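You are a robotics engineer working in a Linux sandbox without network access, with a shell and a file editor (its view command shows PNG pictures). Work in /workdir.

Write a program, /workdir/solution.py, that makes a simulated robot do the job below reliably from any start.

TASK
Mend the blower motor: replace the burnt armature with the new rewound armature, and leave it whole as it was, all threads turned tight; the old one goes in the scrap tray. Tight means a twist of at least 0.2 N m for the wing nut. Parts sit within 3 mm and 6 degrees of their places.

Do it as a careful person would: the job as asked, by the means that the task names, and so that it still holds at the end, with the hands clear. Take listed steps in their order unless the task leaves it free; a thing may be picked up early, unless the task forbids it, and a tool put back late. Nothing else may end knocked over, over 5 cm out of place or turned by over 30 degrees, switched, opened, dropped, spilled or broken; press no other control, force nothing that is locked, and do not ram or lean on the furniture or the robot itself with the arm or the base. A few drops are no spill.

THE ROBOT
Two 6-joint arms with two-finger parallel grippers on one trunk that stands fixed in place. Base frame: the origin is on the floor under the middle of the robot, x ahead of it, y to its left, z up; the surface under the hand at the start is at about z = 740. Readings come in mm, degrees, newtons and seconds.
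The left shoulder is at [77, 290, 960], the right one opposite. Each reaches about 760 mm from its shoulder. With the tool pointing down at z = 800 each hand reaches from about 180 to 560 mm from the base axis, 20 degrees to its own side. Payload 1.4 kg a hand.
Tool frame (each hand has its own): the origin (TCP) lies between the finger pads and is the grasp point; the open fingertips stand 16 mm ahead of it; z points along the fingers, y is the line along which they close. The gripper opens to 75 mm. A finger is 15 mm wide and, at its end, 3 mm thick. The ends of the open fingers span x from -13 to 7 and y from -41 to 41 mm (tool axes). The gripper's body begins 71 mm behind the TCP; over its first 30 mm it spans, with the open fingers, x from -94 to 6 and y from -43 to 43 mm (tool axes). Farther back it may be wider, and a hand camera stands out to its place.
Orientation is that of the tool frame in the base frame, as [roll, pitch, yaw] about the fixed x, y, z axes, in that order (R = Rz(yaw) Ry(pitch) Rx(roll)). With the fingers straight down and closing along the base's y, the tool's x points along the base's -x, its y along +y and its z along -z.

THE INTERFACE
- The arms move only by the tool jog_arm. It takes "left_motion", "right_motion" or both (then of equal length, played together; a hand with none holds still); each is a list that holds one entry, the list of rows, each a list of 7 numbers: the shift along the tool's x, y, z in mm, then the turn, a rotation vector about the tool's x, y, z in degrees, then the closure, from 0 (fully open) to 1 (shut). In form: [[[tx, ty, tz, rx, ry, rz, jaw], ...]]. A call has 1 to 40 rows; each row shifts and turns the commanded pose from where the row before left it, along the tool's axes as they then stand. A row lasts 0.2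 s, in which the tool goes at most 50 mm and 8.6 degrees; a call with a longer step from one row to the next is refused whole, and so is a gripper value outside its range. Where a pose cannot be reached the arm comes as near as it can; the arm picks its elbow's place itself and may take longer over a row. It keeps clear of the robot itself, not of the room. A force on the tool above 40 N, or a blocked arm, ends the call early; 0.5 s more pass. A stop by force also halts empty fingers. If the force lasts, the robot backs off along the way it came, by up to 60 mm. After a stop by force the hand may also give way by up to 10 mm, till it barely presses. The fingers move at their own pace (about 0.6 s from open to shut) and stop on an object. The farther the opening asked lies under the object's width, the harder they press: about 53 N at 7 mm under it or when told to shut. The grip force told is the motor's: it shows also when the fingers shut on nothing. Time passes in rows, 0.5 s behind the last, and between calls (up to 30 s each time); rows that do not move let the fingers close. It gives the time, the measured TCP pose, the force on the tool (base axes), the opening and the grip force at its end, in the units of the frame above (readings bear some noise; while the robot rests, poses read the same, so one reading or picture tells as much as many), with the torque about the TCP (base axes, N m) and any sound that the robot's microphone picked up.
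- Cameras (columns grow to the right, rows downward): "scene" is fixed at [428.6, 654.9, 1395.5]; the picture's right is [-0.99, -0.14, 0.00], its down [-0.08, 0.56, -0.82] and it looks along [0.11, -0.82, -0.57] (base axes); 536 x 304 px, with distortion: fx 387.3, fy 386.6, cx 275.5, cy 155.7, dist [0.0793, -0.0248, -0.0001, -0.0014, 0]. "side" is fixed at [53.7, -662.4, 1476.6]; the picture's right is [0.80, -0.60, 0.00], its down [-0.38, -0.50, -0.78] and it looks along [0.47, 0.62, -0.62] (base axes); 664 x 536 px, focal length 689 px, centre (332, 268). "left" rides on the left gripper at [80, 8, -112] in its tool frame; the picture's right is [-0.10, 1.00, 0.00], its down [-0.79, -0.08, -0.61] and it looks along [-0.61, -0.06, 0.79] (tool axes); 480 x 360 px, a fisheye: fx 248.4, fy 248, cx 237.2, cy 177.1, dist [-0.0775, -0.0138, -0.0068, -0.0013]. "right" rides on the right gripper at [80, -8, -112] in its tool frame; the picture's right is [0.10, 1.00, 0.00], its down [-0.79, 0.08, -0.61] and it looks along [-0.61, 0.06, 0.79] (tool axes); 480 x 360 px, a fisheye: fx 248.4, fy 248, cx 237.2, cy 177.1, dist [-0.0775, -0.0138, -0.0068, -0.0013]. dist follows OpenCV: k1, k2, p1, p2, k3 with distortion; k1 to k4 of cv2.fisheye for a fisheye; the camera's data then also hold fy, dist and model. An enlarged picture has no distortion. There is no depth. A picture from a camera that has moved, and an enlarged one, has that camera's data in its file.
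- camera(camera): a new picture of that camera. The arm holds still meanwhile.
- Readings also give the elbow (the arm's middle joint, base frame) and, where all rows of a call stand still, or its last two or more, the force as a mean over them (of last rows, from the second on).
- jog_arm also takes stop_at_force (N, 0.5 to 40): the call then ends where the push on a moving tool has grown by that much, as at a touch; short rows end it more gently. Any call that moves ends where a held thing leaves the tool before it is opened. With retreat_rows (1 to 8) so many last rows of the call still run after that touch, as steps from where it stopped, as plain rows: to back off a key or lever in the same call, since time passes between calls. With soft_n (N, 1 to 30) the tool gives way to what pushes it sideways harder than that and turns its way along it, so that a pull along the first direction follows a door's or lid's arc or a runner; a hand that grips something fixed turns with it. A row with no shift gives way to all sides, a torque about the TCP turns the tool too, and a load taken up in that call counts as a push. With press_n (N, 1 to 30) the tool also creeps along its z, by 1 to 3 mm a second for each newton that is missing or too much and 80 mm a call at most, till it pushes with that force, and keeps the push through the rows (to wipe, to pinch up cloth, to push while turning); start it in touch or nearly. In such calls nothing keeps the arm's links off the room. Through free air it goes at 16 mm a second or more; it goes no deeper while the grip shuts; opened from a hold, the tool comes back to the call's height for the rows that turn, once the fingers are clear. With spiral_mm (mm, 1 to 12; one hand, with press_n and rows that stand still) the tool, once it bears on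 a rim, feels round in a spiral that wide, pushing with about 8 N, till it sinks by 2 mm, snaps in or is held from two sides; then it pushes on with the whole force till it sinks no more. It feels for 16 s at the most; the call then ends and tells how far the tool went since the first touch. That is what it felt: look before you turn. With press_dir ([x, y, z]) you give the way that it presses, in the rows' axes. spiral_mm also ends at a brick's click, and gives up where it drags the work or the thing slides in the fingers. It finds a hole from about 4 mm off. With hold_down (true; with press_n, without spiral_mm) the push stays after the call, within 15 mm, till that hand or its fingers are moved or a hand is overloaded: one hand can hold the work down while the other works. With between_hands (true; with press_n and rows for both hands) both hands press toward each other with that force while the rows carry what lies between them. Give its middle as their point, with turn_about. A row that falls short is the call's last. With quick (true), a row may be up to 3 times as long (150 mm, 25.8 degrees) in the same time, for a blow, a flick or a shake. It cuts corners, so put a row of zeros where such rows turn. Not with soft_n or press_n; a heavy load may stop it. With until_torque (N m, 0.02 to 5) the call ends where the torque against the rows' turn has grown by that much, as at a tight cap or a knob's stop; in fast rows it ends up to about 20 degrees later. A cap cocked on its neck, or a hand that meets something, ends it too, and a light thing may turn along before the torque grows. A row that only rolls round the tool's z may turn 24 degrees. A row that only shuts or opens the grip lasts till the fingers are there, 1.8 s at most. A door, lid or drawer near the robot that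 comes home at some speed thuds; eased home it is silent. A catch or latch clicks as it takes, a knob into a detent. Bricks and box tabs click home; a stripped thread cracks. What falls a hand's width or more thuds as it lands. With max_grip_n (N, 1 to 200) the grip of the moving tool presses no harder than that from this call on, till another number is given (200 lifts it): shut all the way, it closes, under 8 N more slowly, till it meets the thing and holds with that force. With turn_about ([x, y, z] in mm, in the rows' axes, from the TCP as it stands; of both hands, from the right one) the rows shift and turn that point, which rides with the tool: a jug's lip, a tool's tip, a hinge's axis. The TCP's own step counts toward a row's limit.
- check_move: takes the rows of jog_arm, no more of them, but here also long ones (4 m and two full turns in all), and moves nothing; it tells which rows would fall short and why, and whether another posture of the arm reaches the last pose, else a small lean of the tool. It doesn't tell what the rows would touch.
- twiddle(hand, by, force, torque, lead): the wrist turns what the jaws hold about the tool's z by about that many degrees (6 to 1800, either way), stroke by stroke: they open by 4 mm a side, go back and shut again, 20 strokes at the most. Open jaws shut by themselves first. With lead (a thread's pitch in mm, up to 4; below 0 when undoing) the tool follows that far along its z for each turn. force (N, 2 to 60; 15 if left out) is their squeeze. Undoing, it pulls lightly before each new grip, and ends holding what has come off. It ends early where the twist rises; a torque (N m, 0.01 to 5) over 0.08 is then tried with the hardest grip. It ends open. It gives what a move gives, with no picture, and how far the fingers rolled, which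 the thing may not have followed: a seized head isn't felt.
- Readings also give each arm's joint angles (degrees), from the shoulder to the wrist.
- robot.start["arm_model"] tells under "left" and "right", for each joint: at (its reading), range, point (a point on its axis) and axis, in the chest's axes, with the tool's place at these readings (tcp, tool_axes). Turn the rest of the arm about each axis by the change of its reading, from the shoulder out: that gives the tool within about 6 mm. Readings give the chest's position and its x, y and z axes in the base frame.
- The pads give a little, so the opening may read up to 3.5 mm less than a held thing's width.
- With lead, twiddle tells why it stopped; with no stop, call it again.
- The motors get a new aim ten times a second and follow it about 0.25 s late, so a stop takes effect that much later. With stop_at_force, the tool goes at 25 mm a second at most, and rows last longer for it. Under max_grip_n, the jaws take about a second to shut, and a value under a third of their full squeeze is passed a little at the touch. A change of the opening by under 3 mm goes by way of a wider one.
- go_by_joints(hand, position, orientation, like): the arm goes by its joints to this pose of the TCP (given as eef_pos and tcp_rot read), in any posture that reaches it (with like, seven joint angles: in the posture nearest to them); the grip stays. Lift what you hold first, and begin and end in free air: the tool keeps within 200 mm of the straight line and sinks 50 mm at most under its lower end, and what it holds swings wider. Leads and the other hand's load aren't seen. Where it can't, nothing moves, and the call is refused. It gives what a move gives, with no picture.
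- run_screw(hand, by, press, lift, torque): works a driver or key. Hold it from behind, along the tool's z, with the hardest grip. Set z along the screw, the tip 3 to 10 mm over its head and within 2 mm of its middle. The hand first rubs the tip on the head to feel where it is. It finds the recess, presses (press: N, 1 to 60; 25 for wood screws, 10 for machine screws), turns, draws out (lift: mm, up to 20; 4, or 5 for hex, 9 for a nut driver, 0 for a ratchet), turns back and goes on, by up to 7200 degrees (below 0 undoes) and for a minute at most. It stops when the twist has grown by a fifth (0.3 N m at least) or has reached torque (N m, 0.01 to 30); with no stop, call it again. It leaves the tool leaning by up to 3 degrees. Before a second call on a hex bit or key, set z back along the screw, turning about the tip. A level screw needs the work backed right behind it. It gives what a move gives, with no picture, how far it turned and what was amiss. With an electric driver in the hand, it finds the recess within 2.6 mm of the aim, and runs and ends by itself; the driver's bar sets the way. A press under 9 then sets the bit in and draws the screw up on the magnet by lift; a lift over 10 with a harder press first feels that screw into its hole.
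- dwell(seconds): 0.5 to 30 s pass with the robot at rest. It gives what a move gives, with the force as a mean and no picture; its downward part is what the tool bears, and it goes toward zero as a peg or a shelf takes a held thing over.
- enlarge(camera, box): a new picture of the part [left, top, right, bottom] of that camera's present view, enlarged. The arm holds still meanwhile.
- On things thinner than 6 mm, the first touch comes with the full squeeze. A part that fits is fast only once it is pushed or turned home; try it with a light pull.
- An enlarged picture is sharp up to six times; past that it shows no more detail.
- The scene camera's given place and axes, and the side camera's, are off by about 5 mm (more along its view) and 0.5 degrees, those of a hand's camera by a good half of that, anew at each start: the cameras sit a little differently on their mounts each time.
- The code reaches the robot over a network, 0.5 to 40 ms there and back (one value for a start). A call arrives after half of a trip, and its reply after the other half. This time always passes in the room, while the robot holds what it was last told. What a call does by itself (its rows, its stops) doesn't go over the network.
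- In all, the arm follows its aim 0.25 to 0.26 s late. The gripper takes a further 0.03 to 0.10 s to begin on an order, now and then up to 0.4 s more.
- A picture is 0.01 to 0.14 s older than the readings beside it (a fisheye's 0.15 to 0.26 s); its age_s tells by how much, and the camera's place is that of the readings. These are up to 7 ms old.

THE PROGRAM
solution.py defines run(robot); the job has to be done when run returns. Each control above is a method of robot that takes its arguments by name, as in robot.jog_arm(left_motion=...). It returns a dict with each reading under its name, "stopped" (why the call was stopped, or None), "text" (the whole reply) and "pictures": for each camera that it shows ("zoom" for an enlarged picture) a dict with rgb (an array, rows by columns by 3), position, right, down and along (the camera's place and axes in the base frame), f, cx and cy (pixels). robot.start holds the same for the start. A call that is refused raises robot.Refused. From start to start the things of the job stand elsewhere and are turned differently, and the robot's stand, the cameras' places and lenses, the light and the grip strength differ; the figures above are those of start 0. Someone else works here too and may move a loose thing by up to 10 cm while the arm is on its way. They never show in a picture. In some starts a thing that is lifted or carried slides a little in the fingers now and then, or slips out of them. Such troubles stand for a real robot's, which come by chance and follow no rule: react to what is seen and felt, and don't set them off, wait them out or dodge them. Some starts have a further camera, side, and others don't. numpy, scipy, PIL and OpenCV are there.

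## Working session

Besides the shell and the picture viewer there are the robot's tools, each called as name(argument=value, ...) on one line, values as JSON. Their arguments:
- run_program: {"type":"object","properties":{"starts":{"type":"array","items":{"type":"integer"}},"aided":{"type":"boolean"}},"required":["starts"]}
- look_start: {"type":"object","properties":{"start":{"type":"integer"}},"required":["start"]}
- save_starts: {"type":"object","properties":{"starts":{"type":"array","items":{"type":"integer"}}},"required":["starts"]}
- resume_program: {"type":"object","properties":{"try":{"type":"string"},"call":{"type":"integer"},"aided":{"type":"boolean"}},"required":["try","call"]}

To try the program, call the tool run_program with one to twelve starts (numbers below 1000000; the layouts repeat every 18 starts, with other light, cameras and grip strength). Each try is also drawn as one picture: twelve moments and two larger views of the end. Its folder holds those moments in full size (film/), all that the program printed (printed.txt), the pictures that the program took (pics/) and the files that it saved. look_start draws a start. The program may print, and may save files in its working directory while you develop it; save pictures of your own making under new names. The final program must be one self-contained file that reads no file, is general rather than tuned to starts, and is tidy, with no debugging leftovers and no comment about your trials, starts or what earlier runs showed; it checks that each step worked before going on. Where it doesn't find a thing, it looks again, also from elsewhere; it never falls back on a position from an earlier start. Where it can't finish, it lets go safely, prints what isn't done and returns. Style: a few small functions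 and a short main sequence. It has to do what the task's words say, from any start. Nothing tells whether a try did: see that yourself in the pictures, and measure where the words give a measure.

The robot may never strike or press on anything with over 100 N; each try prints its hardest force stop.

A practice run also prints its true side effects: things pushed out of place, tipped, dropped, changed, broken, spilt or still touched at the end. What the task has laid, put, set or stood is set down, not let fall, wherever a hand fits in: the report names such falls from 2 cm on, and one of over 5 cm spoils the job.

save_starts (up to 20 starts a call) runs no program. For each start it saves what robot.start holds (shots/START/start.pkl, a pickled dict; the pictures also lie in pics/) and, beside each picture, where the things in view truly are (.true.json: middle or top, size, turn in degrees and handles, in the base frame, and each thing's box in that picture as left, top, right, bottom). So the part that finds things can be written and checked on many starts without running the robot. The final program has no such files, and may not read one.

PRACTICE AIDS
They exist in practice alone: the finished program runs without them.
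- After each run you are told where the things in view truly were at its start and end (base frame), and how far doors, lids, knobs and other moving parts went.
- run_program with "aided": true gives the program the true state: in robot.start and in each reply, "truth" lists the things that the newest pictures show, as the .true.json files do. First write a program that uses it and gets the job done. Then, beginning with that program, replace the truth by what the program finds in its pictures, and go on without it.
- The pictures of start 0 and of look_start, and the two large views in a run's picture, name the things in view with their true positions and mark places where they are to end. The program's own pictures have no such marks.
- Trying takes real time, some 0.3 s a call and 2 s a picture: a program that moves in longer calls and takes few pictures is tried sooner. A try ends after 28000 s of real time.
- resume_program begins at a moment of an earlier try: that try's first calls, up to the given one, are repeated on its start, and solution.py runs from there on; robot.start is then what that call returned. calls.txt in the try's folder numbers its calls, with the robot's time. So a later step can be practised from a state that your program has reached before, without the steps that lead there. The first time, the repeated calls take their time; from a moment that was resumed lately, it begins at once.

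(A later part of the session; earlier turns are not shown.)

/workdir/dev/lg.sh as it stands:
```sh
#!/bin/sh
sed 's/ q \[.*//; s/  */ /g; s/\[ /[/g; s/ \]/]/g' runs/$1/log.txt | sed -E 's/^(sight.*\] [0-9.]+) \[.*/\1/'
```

```bash
cd /workdir && sh dev/lg.sh 054_start108 | cut -c1-190 | grep -v "^sight \(motor\|rest\|scrap\|new\)\|^travel\|^DUMP" | awk '/TROUBLE/{p=1} p' | head -75; grep "^found wing" runs/054_start108/log.txt
```

```text
TROUBLE 192 the wing nut slipped out
refine wing nut [-0.74 0.36 -5.97 -0.36 -0.45 1.37] 0.16 place [0. -46. 102. 0. 0. 90.]
refine wing nut [0.03 3.03 -6.91 -1.04 -1.33 27.1] 0.21 place [0. -46. 102. 0. 0. 120.]
refine wing nut [0.34 4. -6.95 -3.99 0.34 9.6] 0.41 place [0. -46. 102. 0. 0. 150.]
refine wing nut [-0.46 -2.22 0.49 -1.45 2.77 -22.11] 0.26 place [0. -46. 102. 0. 0. 180.]
refine wing nut [-1.01 -0.36 -6. -0.19 -1.24 -14.46] 0.36 place [0. -46. 102. -0. -0. -150.]
refine wing nut [-0.3 3.5 -10. -2.31 -0.03 -15.58] 0.35 place [0. -46. 102. -0. -0. -120.]
hunches wing nut [[364, 72]] [0.18]
 turns [(4, 0.45), (2, 0.45), (1, 0.41), (3, 0.38), (0, 0.36)] in view True True
refine wing nut [1.61 -1.86 3.73 0.98 0.8 1.21] 0.26 place [0. -46. 102. 0. 0. 90.]
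refine wing nut [-2.05 -0.83 -16.25 -0.29 -3.9 16.39] 0.18 place [0. -46. 102. 0. 0. 120.]
refine wing nut [-2. -0.44 -14.82 0.1 -5.53 14.08] 0.27 place [0. -46. 102. 0. 0. 150.]
refine wing nut [-2.18 0.86 -10.63 -0.76 -2.64 -6.92] 0.29 place [0. -46. 102. 0. 0. 180.]
refine wing nut [1.39 -2.7 -0.6 1.52 0.6 -21.61] 0.49 place [1.4 -48.69 101.39 -0.35 2.46 -171.59]
refine wing nut [1.11 -3.42 -4.56 2.14 -0.92 -1.26] 0 place [0. -46. 102. -0. -0. -120.]
hunches wing nut [[364, 76]] [0.19]
 turns [(4, 0.56), (2, 0.51), (1, 0.43), (3, 0.38), (9, 0.38)] in view True True
refine wing nut [-0.85 -0.56 -1.23 0.89 -2.12 26.05] 0.17 place [0. -46. 102. 0. 0. 90.]
refine wing nut [-1.82 -0.52 -7.77 0. -1.14 7.03] 0.15 place [0. -46. 102. 0. 0. 120.]
refine wing nut [-0.65 0.52 -8.09 -0.79 0.57 -9.95] 0.22 place [0. -46. 102. 0. 0. 150.]
refine wing nut [-0.28 0.88 -8.23 -1.77 -0.94 -8.66] 0.26 place [0. -46. 102. 0. 0. 180.]
refine wing nut [-0.05 1.04 -8.76 -1.65 -0.21 -22.83] 0.19 place [0. -46. 102. -0. -0. -150.]
refine wing nut [-2.84 -1.02 -11.21 0.25 -2.12 12.96] 0.13 place [0. -46. 102. -0. -0. -120.]
hunches wing nut [[360, 72]] [0.16]
 turns [(44, 0.42), (4, 0.42), (53, 0.4), (5, 0.39), (20, 0.38)] in view True True
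refine wing nut [-0.95 4.32 -4.66 0.51 -4.97 -1.52] 0 place [0. -46. 102. 0. 0. 90.]
refine wing nut [-1.02 -0.27 -9.64 1.14 -0.58 0.79] 0.33 place [0. -46. 102. 0. 0. 120.]
refine wing nut [-1.88 0.15 -11.87 0.95 -0.87 -10.29] 0.33 place [0. -46. 102. 0. 0. 150.]
refine wing nut [-1.67 0.26 -12.36 -2.58 -2.12 26.41] 0 place [0. -46. 102. 0. 0. 180.]
refine wing nut [-1.66 2.48 -6.44 1.57 -4.14 25.95] 0 place [0. -46. 102. -0. -0. -150.]
refine wing nut [-0.6 0.35 -1.07 0.02 -0.63 3.05] 0.48 place [-0.6 -45.65 100.93 0.67 -0.37 -116.95]
hunches wing nut [[364, 80]] [0.2]
 turns [(0, 0.0), (1, 0.0), (2, 0.0), (3, 0.0), (4, 0.0)] in view False True
refine wing nut [1.41 3.78 -5.13 -2.59 0.57 15.7] 0.16 place [0. -46. 102. 0. 0. 90.]
refine wing nut [-0.51 1.48 -11.1 -2.91 -2.03 15.49] 0.19 place [0. -46. 102. 0. 0. 120.]
refine wing nut [0.5 1.15 -1.23 -1.47 0.29 9.05] 0.44 place [0. -46. 102. 0. 0. 150.]
refine wing nut [1.26 2.85 -1.97 -1.4 0.94 -13.5] 0.55 place [1.28 -43.15 100.04 1.43 2.01 166.48]
refine wing nut [-0.26 0.99 -7.35 -1.68 -1.59 -7.2] 0.48 place [-0.25 -44.99 94.65 1.5 -2.84 -157.18]
refine wing nut [-0.07 1.46 -7.81 -1.87 -1.65 -31.86] 0.34 place [0. -46. 102. -0. -0. -120.]
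hunches wing nut [[364, 76]] [0.2]
 turns [(4, 0.46), (3, 0.42), (8, 0.41), (2, 0.38), (0, 0.38)] in view True True
refine wing nut [0.19 -0.2 2.56 0.31 -1.61 3.62] 0 place [0. -46. 102. 0. 0. 90.]
refine wing nut [0.19 -0.2 2.56 0.31 -1.61 3.62] 0 place [0. -46. 102. 0. 0. 120.]
refine wing nut [0.19 -0.2 2.56 0.31 -1.61 3.62] 0 place [0. -46. 102. 0. 0. 150.]
refine wing nut [0.19 -0.2 2.56 0.31 -1.61 3.62] 0 place [0. -46. 102. 0. 0. 180.]
refine wing nut [0.19 -0.2 2.56 0.31 -1.61 3.62] 0 place [0. -46. 102. -0. -0. -150.]
refine wing nut [0.19 -0.2 2.56 0.31 -1.61 3.62] 0 place [0. -46. 102. -0. -0. -120.]
hunches wing nut [[364, 80]] [0.2]
 turns [(1, 0.51), (2, 0.51), (44, 0.5), (4, 0.46), (3, 0.44)] in view True True
refine wing nut [-0.11 1.05 -6.46 -0.8 -0.31 11.62] 0.12 place [0. -46. 102. 0. 0. 90.]
refine wing nut [-2.72 -2.77 -1.15 1.56 0.28 -1.44] 0.3 place [0. -46. 102. 0. 0. 120.]
refine wing nut [-3.06 -1.78 -8.19 1.5 -1.93 -9.78] 0.27 place [0. -46. 102. 0. 0. 150.]
refine wing nut [-0.98 0.25 -6.28 -1.09 -1.23 -5.52] 0.23 place [0. -46. 102. 0. 0. 180.]
refine wing nut [-0.53 0.45 -5.98 -0.27 -0.31 -21.29] 0.16 place [0. -46. 102. -0. -0. -150.]
refine wing nut [-3.24 -3. -3.11 1.89 -1.85 16.25] 0.16 place [0. -46. 102. -0. -0. -120.]
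hunches wing nut [[360, 76]] [0.15]
 turns [(0, 0.0), (1, 0.0), (2, 0.0), (3, 0.0), (4, 0.0)] in view False True
refine wing nut [0.68 -1.35 -6.19 2.29 -0.2 -4.45] 0.35 place [0. -46. 102. 0. 0. 90.]
refine wing nut [-2.53 0.39 -11.86 -0.38 -2.28 9.89] 0.31 place [0. -46. 102. 0. 0. 120.]
refine wing nut [-1.42 -0.72 -13.66 1.49 -4.22 37.1] 0.21 place [0. -46. 102. 0. 0. 150.]
refine wing nut [-2.32 0.21 -12.82 1.3 -3.64 13.47] 0.24 place [0. -46. 102. 0. 0. 180.]
refine wing nut [-2.36 -0.26 -14.54 0.63 -3.51 -4.54] 0.23 place [0. -46. 102. -0. -0. -150.]
refine wing nut [-3.04 2.48 -1.16 -4.07 -0.43 12.42] 0.25 place [0. -46. 102. -0. -0. -120.]
hunches wing nut [[364, 76]] [0.1]
 turns [(0, 0.36), (3, 0.36), (19, 0.3), (7, 0.23), (2, 0.0)] in view False True
TROUBLE 273 cannot find the wing nut
refine wing nut [1.77 -3.26 -0.5 1.75 1.34 -6.22] 0.41 place [0. -46. 102. 0. 0. 90.]
refine wing nut [1.94 -0.72 11.63 0.36 1.49 0.97] 0.27 place [0. -46. 102. 0. 0. 120.]
refine wing nut [-2.37 0.37 -14.68 0.26 -4.71 14.01] 0.32 place [0. -46. 102. 0. 0. 150.]
refine wing nut [-0.09 0.28 0.71 2.47 0.03 8.53] 0.34 place [0. -46. 102. 0. 0. 180.]
refine wing nut [1.88 -3.48 -0.4 -0.73 -0.37 -21.18] 0.62 place [1.85 -49.5 101.6 0.15 -1.12 -171.18]
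refine wing nut [1.81 -3.4 -0.08 0.71 -0.14 -2.99] 0.74 place [1.78 -49.41 101.91 0.58 0.67 -122.99]
wrench left 30 90 -30.0 12
refine wing nut [-0.11 0.02 -0.57 -0.06 -0.02 0.24] 0.09 place [1.78 -49.41 101.91 0.58 0.67 -122.99]
TROUBLE 292 the wing nut is not where it was
found wing nut [363.53  70.56 748.76] [-0.  0.  1.] 89.0
found wing nut [363.7   70.25 748.75] [-0.  0.  1.] 89.0
found wing nut [365.43  84.93 748.75] [ 0. -0.  1.] 74.0
found wing nut [363.14  69.84 748.75] [-0.  0.  1.] 89.0
found wing nut [363.19  70.22 748.75] [0. 0. 1.] 89.0
found wing nut [363.08  70.12 748.75] [0. 0. 1.] 89.0
```

```bash
cd /workdir; ls; wc -l src/*; ls runs/054_start108 | head -100
```

```text
__pycache__
build.sh
dev
my
pics
runs
shots
solution.py
src
src_v1
src_v2
src_v3
src_v4
src_v5
src_v6
start0
   71 src/a_frames.py
  164 src/b_shapes.py
  102 src/c_vision.py
  197 src/d_arm.py
  135 src/e_bench.py
  167 src/f_search.py
  256 src/g_handle.py
  160 src/h_nuts.py
   97 src/i_job.py
 1349 total
calls.pkl
calls.txt
film
film.png
fits.pkl
log.txt
pics
printed.txt
solution.py
start0.pkl
step1.pkl
step2.pkl
step3.pkl
step4.pkl
step5.pkl
step6.pkl
trouble1051.pkl
trouble1096.pkl
trouble1132.pkl
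trouble1212.pkl
trouble1257.pkl
trouble192.pkl
trouble273.pkl
trouble292.pkl
trouble598.pkl
trouble673.pkl
trouble749.pkl
trouble827.pkl
trouble906.pkl
trouble927.pkl
trouble938.pkl
trouble950.pkl
trouble961.pkl
trouble972.pkl
v001_wide_motor.jpg
v002_spot.jpg
v003_wide_scrap_tray.jpg
v004_spot.jpg
v005_wide_rest.jpg
v006_spot.jpg
v007_wide_new_armature.jpg
v008_spot.jpg
v009_wide_scrap_tray.jpg
v010_spot.jpg
v011_refine.jpg
v012_refine.jpg
v013_refine.jpg
v014_refine.jpg
v015_refine.jpg
v016_refine.jpg
v017_refine.jpg
v018_refine.jpg
v019_refine.jpg
v020_refine.jpg
v021_refine.jpg
v022_refine.jpg
v023_refine.jpg
v024_refine.jpg
v025_refine.jpg
v026_refine.jpg
v027_wide_wing_nut.jpg
v028_spot.jpg
v029_refine.jpg
v030_refine.jpg
v031_refine.jpg
v032_refine.jpg
v033_refine.jpg
v034_refine.jpg
v035_wide_wing_nut.jpg
v036_spot.jpg
v037_refine.jpg
v038_refine.jpg
v039_refine.jpg
v040_refine.jpg
v041_refine.jpg
v042_refine.jpg
v043_wide_wing_nut.jpg
v044_spot.jpg
v045_refine.jpg
v046_refine.jpg
v047_refine.jpg
v048_refine.jpg
v049_refine.jpg
v050_refine.jpg
v051_wide_wing_nut.jpg
v052_spot.jpg
v053_refine.jpg
v054_refine.jpg
v055_refine.jpg
v056_refine.jpg
v057_refine.jpg
v058_refine.jpg
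v059_wide_wing_nut.jpg
v060_spot.jpg
v061_refine.jpg
v062_refine.jpg
v063_refine.jpg
v064_refine.jpg
v065_refine.jpg
v066_refine.jpg
```

```bash
cd /workdir; cat src/f_search.py; cat src/c_vision.py
```

```text
# ---------------------------------------------------------------- searching the table

def resting(shape, turn, floor=0):
    """The solid turned so, with its middle over the origin and its lowest point on the floor."""
    turned = turn @ frame(-shape.middle)
    return up(floor - apply(turned, shape.corners)[..., 2].min(-1)) @ turned


def tilted(*angles):
    """Turns that tilt a thing by each of these angles, in any direction."""
    return np.vstack([AROUND[::2] @ frame(turn=(angle, 0, 0)) for angle in angles])


AROUND = spin(np.arange(0, 360, 15))
HALF_TURNS = AROUND[::12]
NUT_TOPPLED, BRIDGE_TOPPLED = 120, (62, 90, 119, 180)
CELL = 4
CELLS = np.mgrid[200:701:CELL, -520:521:CELL].transpose(1, 2, 0)
# A patch that gives a thing away: its colour against the table's (brightness, red over green and yellow over blue,
# as log ratios), its height in the thing and its size; and the ways in which the thing may rest.
Looks = namedtuple("Looks", "tint height size turns")
LOOKS = {
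    "motor": Looks((-.3, -.35, -.5), 7, 55, AROUND),
    "scrap tray": Looks((-.4, .9, .4), 10, 45, AROUND[:12]),
    "rest": Looks((.35, 0, .15), 13, 35, AROUND[:12]),
    "new armature": Looks((-.1, .3, .4), 58, 14, np.r_[AROUND[:1], tilted(45, 68, 90, 106)]),
    "burnt armature": Looks((-1.1, -.1, -.2), 45, 18, np.r_[AROUND[:1], tilted(45, 68, 90, 106)]),
    "brush bridge": Looks((0, -.3, -.45), 4, 16, np.r_[AROUND[:12], tilted(*BRIDGE_TOPPLED) @ spin(90)]),
    "wing nut": Looks((-.2, 0, .6), 8, 9,
                      np.r_[AROUND[:12:2], tilted(NUT_TOPPLED, 90), tilted(90) @ spin(20), tilted(90) @ spin(-20)])}
LOOKOUTS = [(380, 90, 10), (380, 280, 10), (290, 180, 5), (440, 180, 20)]
HUNCH = spread(14, 14, 14, 4, 4, 9)


def park(bench, arm):
    home = pointing((270, 300 * arm.outward, 1020), 0, 10)
    if norm(gap(arm.pose, home)) > 30:
        bench.travel(arm, home)


def in_view(picture, thing, others, share=.85):
    return picture.shows(apply(thing.pose, thing.shape.surface), others).mean() > share


def overlook(bench, arm, x, y, lean):
    """Give the table to one arm, and sight from a lookout what is in plain view. What is not there is lost."""
    park(bench, bench.arms[arm is bench.arms[0]])
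    bench.travel(arm, pointing((x, y * arm.outward, 990), 0, lean))
    bench.working = arm
    if not arm.load and not arm.mount_fit:
        bench.calibrate(arm)
    for thing in bench.others():
        if not thing.base:
            picture = bench.look(arm, thing, margin=30)
            hiding = bench.apart_from(thing) + arm.hand
            if thing is bench.motor:
                bench.sight(arm, thing, picture)
            elif in_view(picture, thing, hiding) and not bench.sight(arm, thing, picture):
                thing.vanish()


def hunches(bench, arm, thing):
    """The lines of sight along which the hand's camera sees the thing's colour, the likeliest first."""
    looks = LOOKS[thing.name]
    points = np.insert(CELLS, 2, TABLE + looks.height, axis=2)
    picture = arm.look(points.reshape(-1, 3))
    seen = picture.shows(points.reshape(-1, 3), bench.others(thing) + arm.hand).reshape(CELLS.shape[:2])
    colour = 2 * np.log(cv2.remap(picture.smooth, picture.project(points).astype(np.float32), None, cv2.INTER_LINEAR) + .1)
    colour = (colour - np.median(colour[seen], 0)) @ np.transpose([[1 / 3, 1 / 3, 1 / 3], [1, -1, 0], [.5, .5, -1]])
    weights = np.array([.4, 1, .8])
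    like = seen * np.exp(-3 * (norm((colour - looks.tint) * weights, axis=2) / norm(looks.tint * weights)) ** 2)
    score = gaussian_filter(like, looks.size / CELL) - gaussian_filter(like, 2 * looks.size / CELL)
    merged = gaussian_filter(score.clip(0), looks.size / CELL, mode="constant")  # one peak for a long patch
    odds = merged / (150 + norm(points - thing.last[:3, 3], axis=2))
    peaks = (merged == maximum_filter(merged, 15)) & (score > .045) & (odds > odds.max() / 3)
    note("hunches", thing.name, points[peaks][:, :2].tolist(), score[peaks])
    keep("wide", picture, thing.name)
    return points[peaks][np.argsort(-odds[peaks])[:3]] - picture.eye[:3, 3]


def guess(bench, arm, thing, ray):
    """Stand the thing on the table along a line of sight, as its outline fits best. Gives that fit and the picture."""
    looks, eye = LOOKS[thing.name], (arm.pose @ arm.mount)[:3, 3]
    poses = resting(thing.shape, looks.turns, TABLE)
    patch = (poses @ up(looks.height))[:, :3, 3]
    poses = frame(eye + ray * (patch[:, 2:] - eye[2]) / ray[2] - patch) @ poses
    picture = bench.look(arm, *(Thing("", thing.shape, pose) for pose in poses))
    fits, apart = [], bench.apart_from(thing)
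    for pose in poses:
        thing.put(pose)
        step, score, _ = fit(picture, thing.shape, pose, bench.others(thing) + arm.hand, HUNCH, thing.middle)
        tilts = pose[2, 2] < .99
        thing.put(about(thing.middle, step * [1, 1, 0, tilts, tilts, 1]) @ pose)
        twin = any(other.shape is thing.shape and norm(thing.middle - other.middle) < 10 for other in apart)
        room = min([FAR] + [other.shape.distance(apply(inv(other.pose), thing.corners)).min() for other in apart])
        fits.append((score * (not twin and room > -8 and in_view(picture, thing, apart, .55)), thing.pose, room > 10))
    score, pose, alone = max(fits, key=lambda found: found[0])
    swapped = thing.shape is BRIDGE and pose[:3, 1] @ thing.last[:3, 1] < 0  # its two ends look alike
    tilt = .1 if alone and pose[2, 2] > .9999 else 3
    bench.stand(thing, pose @ spin(180 * swapped), spread(50, 50, .3 if alone else 8, tilt, tilt, 20))
    note("  turns", [(int(i), round(float(fits[i][0]), 2)) for i in np.argsort([-f[0] for f in fits])[:5]], "in view", in_view(picture, thing, arm.hand), alone)
    return score, picture


def spot(bench, arm, thing):
    """Look for a thing on the table by its colour, and confirm it by its outline."""
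    for ray in hunches(bench, arm, thing):
        score, picture = guess(bench, arm, thing, ray)
        found = (score >= thing.shape.sure_fit and in_view(picture, thing, arm.hand)
                 and bench.sight(arm, thing, picture, HUNCH) and bench.sight(arm, thing, bench.look(arm, thing)))
        snap("spot", picture, bench.others(), arm.hand)
        if found:
            note("found", thing.name, thing.middle, thing.pose[:3, 2], heading(thing.pose).round())
            return
    thing.put(NOWHERE)


def spot_in_motor(bench, arm, thing):
    """Look for a part at its own place in the motor, unless another is there."""
    if thing.seat is None or any(other.seat is thing.seat and other.base is bench.motor for other in bench.things):
        return
    picture = bench.look(arm, Thing("", thing.shape, thing.seat, bench.motor), margin=15)
    doubt, fits = spread(1.5, 1.5, 4, 3, 3, 10 if thing.shape is NUT else 2), []
    for turn in AROUND[:12:2] if thing.shape is NUT else AROUND[:1]:
        thing.place, thing.base = thing.seat @ up(3) @ turn, bench.motor
        fits.append((bench.refine(arm, thing, picture, doubt), thing.place))
    score, thing.place = max(fits, key=lambda found: found[0])
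    if score < thing.shape.sure_fit:
        thing.put(NOWHERE)


def missing(bench):
    return [thing for thing in bench.things if thing.lost and thing is not bench.rest]


def take_stock(bench):
    """Look over the table, from one lookout after another until nothing is missing."""
    arms = sorted(bench.arms, key=lambda arm: arm is not bench.working)
    for post in LOOKOUTS:
        for arm in arms:
            overlook(bench, arm, *post)
            for thing in bench.things:
                for look_for in (spot_in_motor, spot):
                    if thing.lost and not thing.base:
                        look_for(bench, arm, thing)
            if not missing(bench):
                return
    raise Trouble(f"cannot find the {missing(bench)[0].name}")


def engage(bench, arm):
    """Let this arm take over the work."""
    if arm is not bench.working:
        overlook(bench, arm, *LOOKOUTS[0])
    for thing in missing(bench):
        lose(bench, thing)


def lose(bench, thing):
    """Give up the belief in where a thing is. The motor is bolted down, so there only the doubt grows."""
    if thing is bench.motor:
        bench.stand(thing, thing.pose)
    else:
        thing.vanish()
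    raise Trouble(f"the {thing.name} is not where it was")


# ---------------------------------------------------------------- fitting solids to the edges in a picture

class Picture:
    """An enlarged (so undistorted) picture, taken from the camera pose eye."""

    def __init__(self, data, eye):
        self.rgb, self.eye = np.asarray(data["rgb"]), eye
        self.focal, self.centre = data["f"], np.array([data["cx"], data["cy"]]) - .5
        self.size = np.array(self.rgb.shape[1::-1])
        self.smooth = cv2.GaussianBlur(np.sqrt(self.rgb.astype(np.float32) + 8), (0, 0), .8)

    def project(self, points):
        p = (points - self.eye[:3, 3]) @ self.eye[:3, :3]
        return p[..., :2] / np.maximum(p[..., 2:], 1e-3) * self.focal + self.centre

    def shows(self, points, others):
        pixels = self.project(points)
        seen = ((pixels > 3) & (pixels < self.size - 4)).all(1)
        for other in others:
            back = inv(other.pose)
            seen[seen] = ~other.shape.hides((back @ self.eye)[:3, 3], apply(back, points[seen]))
        return seen

    def outline(self, shape, pose, others, spacing=4):
        """Edge points of a solid that should show, their pixels and the edges' normals there."""
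        eye = (inv(pose) @ self.eye)[:3, 3]
        points, ways = shape.outline(eye, spacing * norm(eye - shape.middle) / self.focal)
        points, ways = apply(pose, points), ways @ pose[:3, :3].T
        seen = self.shows(points, others)
        pixels = self.project(points[seen])
        normals = (self.project(points[seen] + .1 * ways[seen]) - pixels) @ [[0, 1], [-1, 0]]
        return points[seen], pixels, normals / (norm(normals, axis=1)[:, None] + 1e-12)

    def edge_near(self, pixels, normals, reach):
        """How far along each normal the likeliest edge lies, and how clear it is (0 to 1)."""
        steps = np.arange(-reach - 2, reach + 3)
        line = pixels[:, None] + steps[:, None] * normals[:, None]
        beside = (normals @ [[0, 1], [-1, 0]])[:, None]
        colour = sum(cv2.remap(self.smooth, (line + k * beside).astype(np.float32), None, cv2.INTER_LINEAR,
                               borderMode=cv2.BORDER_REPLICATE) for k in (-1.5, 0, 1.5)) / 3
        slope = norm(colour[:, 2:] - colour[:, :-2], axis=2)
        peak = (slope[:, 1:-1] >= slope[:, 2:]) & (slope[:, 1:-1] > slope[:, :-2])
        best = (np.sqrt(slope[:, 1:-1]) * np.exp(-(steps[2:-2] / reach) ** 2) * peak).argmax(1)
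        a, b, c = (slope[np.arange(len(best)), best + k] for k in range(3))
        offset = best - reach + np.clip(.5 * (a - c) / (a - 2 * b + c - 1e-9), -1, 1)
        return offset, np.clip((b - .25) / .6, 0, 1) * peak.any(1)

    @cached_property
    def edge_distances(self):
        """For each of twelve directions, the distance of every pixel to an edge that runs so."""
        gx, gy = cv2.Sobel(self.smooth, -1, 1, 0), cv2.Sobel(self.smooth, -1, 0, 1)
        xx, xy, yy = (gx * gx).sum(2), (gx * gy).sum(2), (gy * gy).sum(2)
        angle, strength = np.arctan2(2 * xy, xx - yy) / 2, 125 * np.sqrt(xx + yy)
        edges = cv2.Canny(*((strength * f(angle)).astype(np.int16) for f in (np.cos, np.sin)), 200, 400, L2gradient=True)
        return np.array([cv2.distanceTransform(np.uint8((edges == 0) | (np.cos(2 * angle - k * np.pi / 6) < .86)),
                                               cv2.DIST_L2, 3) for k in range(12)]).clip(max=1000)


def spread(*sigmas, axes=np.eye(4)):
    """The covariance of a shift and a turn with these spreads along the axes of a pose."""
    R = np.kron(np.eye(2), axes[:3, :3])
    return R @ np.diag(np.square(sigmas)) @ R.T


def about(pivot, step):
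    """The motion that turns about the point pivot, then shifts."""
    return frame(pivot + step[..., :3], step[..., 3:]) @ frame(-pivot)


def search(picture, shape, pose, others, cov, pivot):
    """The step, drawn from cov, that lays the outline best on the picture's edges."""
    rng = np.random.default_rng(0)
    points, _, normals = (a[::1 + len(a) // 200] for a in picture.outline(shape, pose, others, 5))
    way = np.round(np.arctan2(normals[:, 1], normals[:, 0]) * 12 / np.pi).astype(int) % 12
    root = np.linalg.cholesky(cov).T
    draws = rng.normal(size=(2400, 6))
    for level, blur in enumerate((12, 9, 6, 4, 3, 2.5, 2)):
        pixels = np.clip(picture.project(apply(about(pivot, draws @ root), points)).round(), 0, picture.size - 1).astype(int)
        near = 1 / (1 + (picture.edge_distances[way, pixels[..., 1], pixels[..., 0]] / blur) ** 2)
        best = draws[np.argsort(.001 * (draws ** 2).sum(1) * len(points) - near.sum(1))[:30]]
        draws = np.vstack([best, np.repeat(best, 30, 0) + rng.normal(size=(900, 6)) * .35 * .7 ** level])
    return best[0] @ root


def fit(picture, shape, pose, others, cov, pivot):
    """The step about pivot that brings a solid onto its edges; the share of edges met; the step's information."""
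    step = search(picture, shape, pose, others, cov, pivot)
    for reach in (8, 8, 6, 4, 4, 3, 3):
        points, pixels, normals = picture.outline(shape, about(pivot, step) @ pose, others)
        if len(points) < 30:
            return step, 0, None
        offset, clear = picture.edge_near(pixels, normals, reach)
        nudged = picture.project(apply(about(pivot + step[:3], np.eye(6) * .01), points))
        J = ((nudged - pixels) * normals).sum(2).T / .01
        change = np.zeros(6)
        for _ in range(6):
            weighed = J.T * clear / (1 + ((offset - J @ change) * 5 / reach) ** 2) / 3
            change = np.linalg.solve(weighed @ J + inv(cov), weighed @ offset - inv(cov) @ step)
        step = gap(np.eye(4), moved(frame(step[:3], step[3:]), change))
    return step, np.mean(clear * (abs(offset - J @ change) < 1.5)), weighed @ J
```

```bash
cd /workdir; cat src/e_bench.py; cat src/i_job.py; cat dev/off.py
```

```text
# ---------------------------------------------------------------- what is where

STANDING = spread(12, 12, .3, .1, .1, 6)
WANDER = spread(.4, .4, .4, .1, .1, .1)
ABOVE_ALL = TABLE + 135
BRUSH = 4  # the fingers may come that much nearer to the table than to things
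STAND_X, STAND_Z = 175, 865  # a hand has to keep ahead of the robot's stand, or above it


class Bench:
    """The things on the table and the arms. One Kalman filter places both from what the hands' cameras see."""

    def __init__(self, robot):
        self.arms, self.Refused = [Arm(robot, "left"), Arm(robot, "right")], robot.Refused
        self.motor, self.rest, self.tray = Thing("motor", STATOR), Thing("rest", REST), Thing("scrap tray", TRAY)
        self.new, self.old = Thing("new armature", ARMATURE), Thing("burnt armature", ARMATURE, up(BEARING_Z), self.motor)
        self.bridge = Thing("brush bridge", BRIDGE, up(BRIDGE_Z), self.motor)
        self.nuts = [Thing("wing nut", NUT, frame((0, STUD_Y * s, NUT_Z), (0, 0, 90)), self.motor) for s in SIDES]
        self.new.seat, self.working = self.old.seat, None
        self.things = [self.motor, self.tray, self.rest, self.new, self.old, self.bridge, *self.nuts]
        sizes = [len(Arm.DOUBT)] * 2 + [6] * len(self.things)
        ends = np.cumsum(sizes)
        self.slots = {owner: slice(end - size, end) for owner, size, end in zip(self.arms + self.things, sizes, ends)}
        self.cov = np.diag(np.r_[Arm.DOUBT, Arm.DOUBT, np.zeros(6 * len(self.things))] ** 2)

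    def others(self, *but):
        return [thing for thing in self.things if not thing.lost and thing not in but]

    def apart_from(self, thing):
        return [other for other in self.others(thing) if other.base is not thing]

    def stand(self, thing, pose, doubt=STANDING):
        """Note that a thing now stands by itself, about there."""
        thing.put(pose)
        slot = self.slots[thing]
        self.cov[slot], self.cov[:, slot] = 0, 0
        self.cov[slot, slot] = doubt

    def look(self, arm, *things, margin=10):
        first = slice(self.slots[arm].start, self.slots[arm].start + 6)
        self.cov[first, first] += WANDER * min(1 + norm(arm.q - arm.looked_from) / 15, 6)
        arm.looked_from = arm.q
        return arm.look(np.vstack([thing.corners for thing in things]), margin)

    def link(self, arm, thing):
        """How the thing's seen place about the TCP depends on all errors."""
        H = np.zeros((6, len(self.cov)))
        H[:, self.slots[arm]], H[:, self.slots[thing]] = -arm.sensitivity, np.eye(6)
        H[:3, self.slots[thing]][:, 3:] = np.radians(np.cross(np.eye(3), arm.pose[:3, 3] - thing.pose[:3, 3])).T
        return H

    def sight(self, arm, thing, picture, hunch=None):
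        """Fit a thing that stands by itself, and correct all beliefs by it. Tells whether it was there."""
        H = self.link(arm, thing)
        doubt, own = H @ self.cov @ H.T, H[:, self.slots[thing]]
        scope = 4 * doubt if hunch is None else inv(inv(4 * doubt) + inv(own @ hunch @ own.T))
        step, score, info = fit(picture, thing.shape, thing.pose, self.others(thing) + arm.hand, scope, arm.pose[:3, 3])
        note("sight", thing.name, step, round(score, 2), np.sqrt(np.diag(doubt)))
        if score < thing.shape.least_fit:
            snap("miss", picture, self.others(), arm.hand)
            return False
        gain = self.cov @ H.T @ inv(doubt + .3 * inv(info + 1e-4 * np.eye(6)))
        self.cov -= gain @ H @ self.cov
        self.cov = (self.cov + self.cov.T) / 2
        for owner, slot in self.slots.items():
            if owner in self.arms:
                owner.errors += gain[slot] @ step
            elif not owner.base:
                owner.place = moved(owner.place, gain[slot] @ step)
        picture.eye = arm.pose @ arm.mount
        return True

    def refine(self, arm, thing, picture, doubt, pivot=None):
        """Fit a thing that rides on a base. Tells how much of it was seen; 0 if it was not there."""
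        pivot = thing.pose[:3, 3] if pivot is None else pivot
        step, score, _ = fit(picture, thing.shape, thing.pose, self.others(thing) + arm.hand, doubt, pivot)
        there = score >= thing.shape.least_fit
        if there:
            thing.put(about(pivot, step) @ thing.pose, thing.base)
        note("refine", thing.name, step, round(score, 2), "place", gap(np.eye(4), thing.place))
        snap("refine", picture, self.others(), arm.hand)
        return score * there

    def calibrate(self, arm):
        """Find how the hand's camera sits, from where it sees the fingers."""
        arm.grip(75)
        tips, palm = arm.hand
        picture = arm.look(apply(arm.pose, block((-25, 7), (-48, 48), (-25, 16))))
        step, score, _ = fit(picture, tips.shape, tips.pose, [palm], spread(3, 3, 3, .3, .3, .3), tips.pose[:3, 3])
        note("mount", arm.side, step, score)
        if score >= tips.shape.least_fit:
            arm.mount, arm.mount_fit = inv(moved(tips.pose, step)) @ picture.eye, score

    def clearance(self, points, *but):
        """How far each set of points keeps from the table, the robot's stand and the things."""
        x, z = points[..., 0], points[..., 2]
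        least = np.minimum(z - TABLE + BRUSH, np.maximum(x - STAND_X, z - STAND_Z)).clip(max=FAR)
        for thing in self.others(*but):
            least = np.minimum(least, thing.shape.distance(apply(inv(thing.pose), points)) - thing.berth)
        return least.min(-1)

    def room(self, arm, tools, opening, load=None, but=()):
        """The clearance of a hand, its wrist and its load at these tool poses."""
        points = [shape.surface for shape in (fingers(round(opening)), PALM, WRIST)]
        if load:
            points.append(apply(load.place, load.shape.surface))
        points = np.hstack([apply(tools, np.vstack(points)), apply(arm.housing(tools), HOUSING.surface)])
        return self.clearance(points, load, *but)

    def travel(self, arm, T):
        """Take the hand, and its load, to T: up, across and down, as high as it takes to keep clear of things."""
        arm.trace(T)
        ends = np.array([arm.pose, T])
        heights, best = ends[:, 2, 3], (-np.inf, None)
        hanging = np.full(2, 16)
        if arm.load:
            hanging = heights - apply(ends @ arm.load.place, arm.load.shape.corners)[..., 2].min(1)
        lowest = np.clip(min(heights), ABOVE_ALL + hanging, 1040)
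        for higher in np.arange(0, 1080 - max(lowest), 35):
            going, coming = map(arm.climb, ends, lowest + higher)
            across = np.linspace(going[-1], coming[-1], int(norm(going[-1] - coming[-1]) / 2) + 2)
            legs = [going[1:], across[1:], coming[::-1][1:]]
            tools = arm.true(np.vstack([arm.q, *legs]))
            room = self.room(arm, tools, arm.opening, arm.load)
            needed = (room[[0, -1]] - 2 + .1 * norm(tools[:, None, :3, 3] - ends[:, :3, 3], axis=2)).min(1).clip(max=20)
            best = max(best, ((room - needed).min(), legs), key=lambda way: way[0])
            if best[0] >= 0:
                break
        note("travel", arm.side, T[:3, 3], "level", (lowest + higher).round(), "spare", best[0].round(1), room[[0, -1]])
        if best[0] < -8:
            raise Trouble("no clear way")
        for leg in filter(len, best[1]):
            arm.follow(leg[::-3][::-1])


# ---------------------------------------------------------------- the job

IN_TRAY = resting(ARMATURE, lying(range(50, 131, 20), (80, 60, -60, -80)), 4)


def take_off(bench, thing):
    """Take a wing nut or the bridge off the motor and set it aside."""
    if thing.base is bench.motor and thing.shape is NUT:
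        unscrew(bench, thing)
    if thing.base:
        set_aside(bench, thing)


def scrap(bench, old):
    """Lay the burnt armature in the tray, and see that it lies there."""
    tray = bench.tray
    while old.base or (abs(apply(inv(tray.pose), old.middle[None])) > (45, 70, 35)).any():
        arm = take(bench, old, tray.pose @ IN_TRAY)
        lower(bench, arm, tray, IN_TRAY)
        old.vanish()
        let_go(arm)
        take_stock(bench)
    old.put(old.pose, tray)


def put_in(bench, thing):
    """Seat the new armature or the bridge in the motor."""
    places = thing.seat @ HANDLING[thing.shape].alike
    arm = take(bench, thing, bench.motor.pose @ places)
    thing.place, thing.base = lower(bench, arm, bench.motor, places, hover=37, slack=4), bench.motor
    let_go(arm)
    see(bench, arm, thing)
    if norm(gap(thing.seat, thing.place)[:3]) > 2.5 or thing.place[2, 2] < np.cos(np.radians(5)):
        raise Trouble(f"the {thing.name} is not home")


def screw_on(bench, nut):
    wrench = Wrench(bench, nut)
    if nut.base is bench.motor:
        wrench.come(-1)
    else:
        start_nut(wrench)
    tighten(wrench)


def start_afresh(bench, unload):
    """Free the fingers of whatever they do not carry, and on request of that too; then look over the table."""
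    for arm in bench.arms:
        if arm.load and unload:
            load = arm.load
            set_aside(bench, load)
            load.vanish()
        if not arm.load and arm.opening < 35:
            arm.grip(arm.opening + 25)
    take_stock(bench)


def attempt(bench, step, *arguments):
    """Tells whether the step worked."""
    try:
        step(bench, *arguments)
        return True
    except (Trouble, bench.Refused, np.linalg.LinAlgError) as trouble:
        print(f"Trouble: {trouble}.")
        note("TROUBLE", len(CALLS), trouble)
        dump(bench, f"trouble{len(CALLS)}.pkl")
        return False


def persist(bench, step, thing):
    return any(attempt(bench, start_afresh, count % 3 == 2) and attempt(bench, step, thing) for count in range(12))


def withdraw(bench, arm):
    """Set down what the hand still holds, and take it clear of the work."""
    if arm.load:
        set_aside(bench, arm.load)
    park(bench, arm)


def mend(bench, first=0):
    steps = [("take off the first wing nut", take_off, bench.nuts[0]),
             ("take off the second wing nut", take_off, bench.nuts[1]),
             ("take off the bridge", take_off, bench.bridge),
             ("put the burnt armature in the scrap tray", scrap, bench.old),
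             ("put in the new armature", put_in, bench.new),
             ("put the bridge back", put_in, bench.bridge),
             ("tighten the first wing nut", screw_on, bench.nuts[0]),
             ("tighten the second wing nut", screw_on, bench.nuts[1])][first:]
    while steps and persist(bench, *steps[0][1:]):
        steps.pop(0)
        dump(bench, f"step{8 - len(steps)}.pkl")
    print("Not done: " + "; ".join(name for name, *_ in steps) + "." if steps else "The motor is mended.")
    for arm in bench.arms:
        any(attempt(bench, withdraw, arm) for _ in range(3))
import glob,json,pickle,sys
for f in sorted(glob.glob('src/[a-z]_*.py'))+['dev/dbg.py']: exec(compile(open(f).read(),f,'exec'))
from sheet import sheet
class Fake:
    class Refused(Exception): pass
    def __init__(s,n): s.start=pickle.load(open(f'shots/{n}/start.pkl','rb'))
def eye_of(d):
    E=frame(d['position']); E[:3,:3]=Rotation.from_matrix(np.array([d['right'],d['down'],d['along']]).T).as_matrix(); return E
def loadpic(f,eye=None):
    d=json.load(open(f[:-4]+'.json')); d['rgb']=cv2.imread(f)[:,:,::-1].copy()
    return Picture(d,eye_of(d))
def true_things(n):
    out={}
    for f in glob.glob(f'shots/{n}/pics/*.true.json'):
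        for t in json.load(open(f))['things']: out[t['name']]=t
    return out
def calls(run):
    f=open(f'runs/{run}/calls.pkl','rb'); out=[]
    while 1:
        try: out.append(pickle.load(f))
        except EOFError: return out
def fits(run):
    f=open(f'runs/{run}/fits.pkl','rb'); sh=lambda n: globals()[n] if isinstance(n,str) else fingers(n)
    while 1:
        try: d=pickle.load(f)
        except EOFError: return
        if d['pic']: png,fo,c=d['pic']; pic=Picture(dict(rgb=cv2.imdecode(png,1),f=fo,cx=c[0]+.5,cy=c[1]+.5),None)
        import copy; d['pic']=copy.copy(pic); d['pic'].eye=d['eye']; d['name']=d['shape']; d['shape']=sh(d['shape']); d['others']=[Thing('',sh(n),p) for n,p in d['others']]
        yield d
def revive(run,name):
    st=pickle.load(open(f'runs/{run}/start0.pkl','rb'))
    for p in st['pictures'].values(): p['rgb']=np.zeros(p['rgb'],np.uint8)
    class R: start=st; Refused=Fake.Refused
    b=Bench(R); blob=open(f'runs/{run}/{name}.pkl','rb').read(); restore(b,blob)
    r=[c[2] for c in calls(run)[:pickle.loads(blob)['calls']] if c[0]!='enlarge'][-1]
    for a in b.arms: a.read(r)
    return b
```

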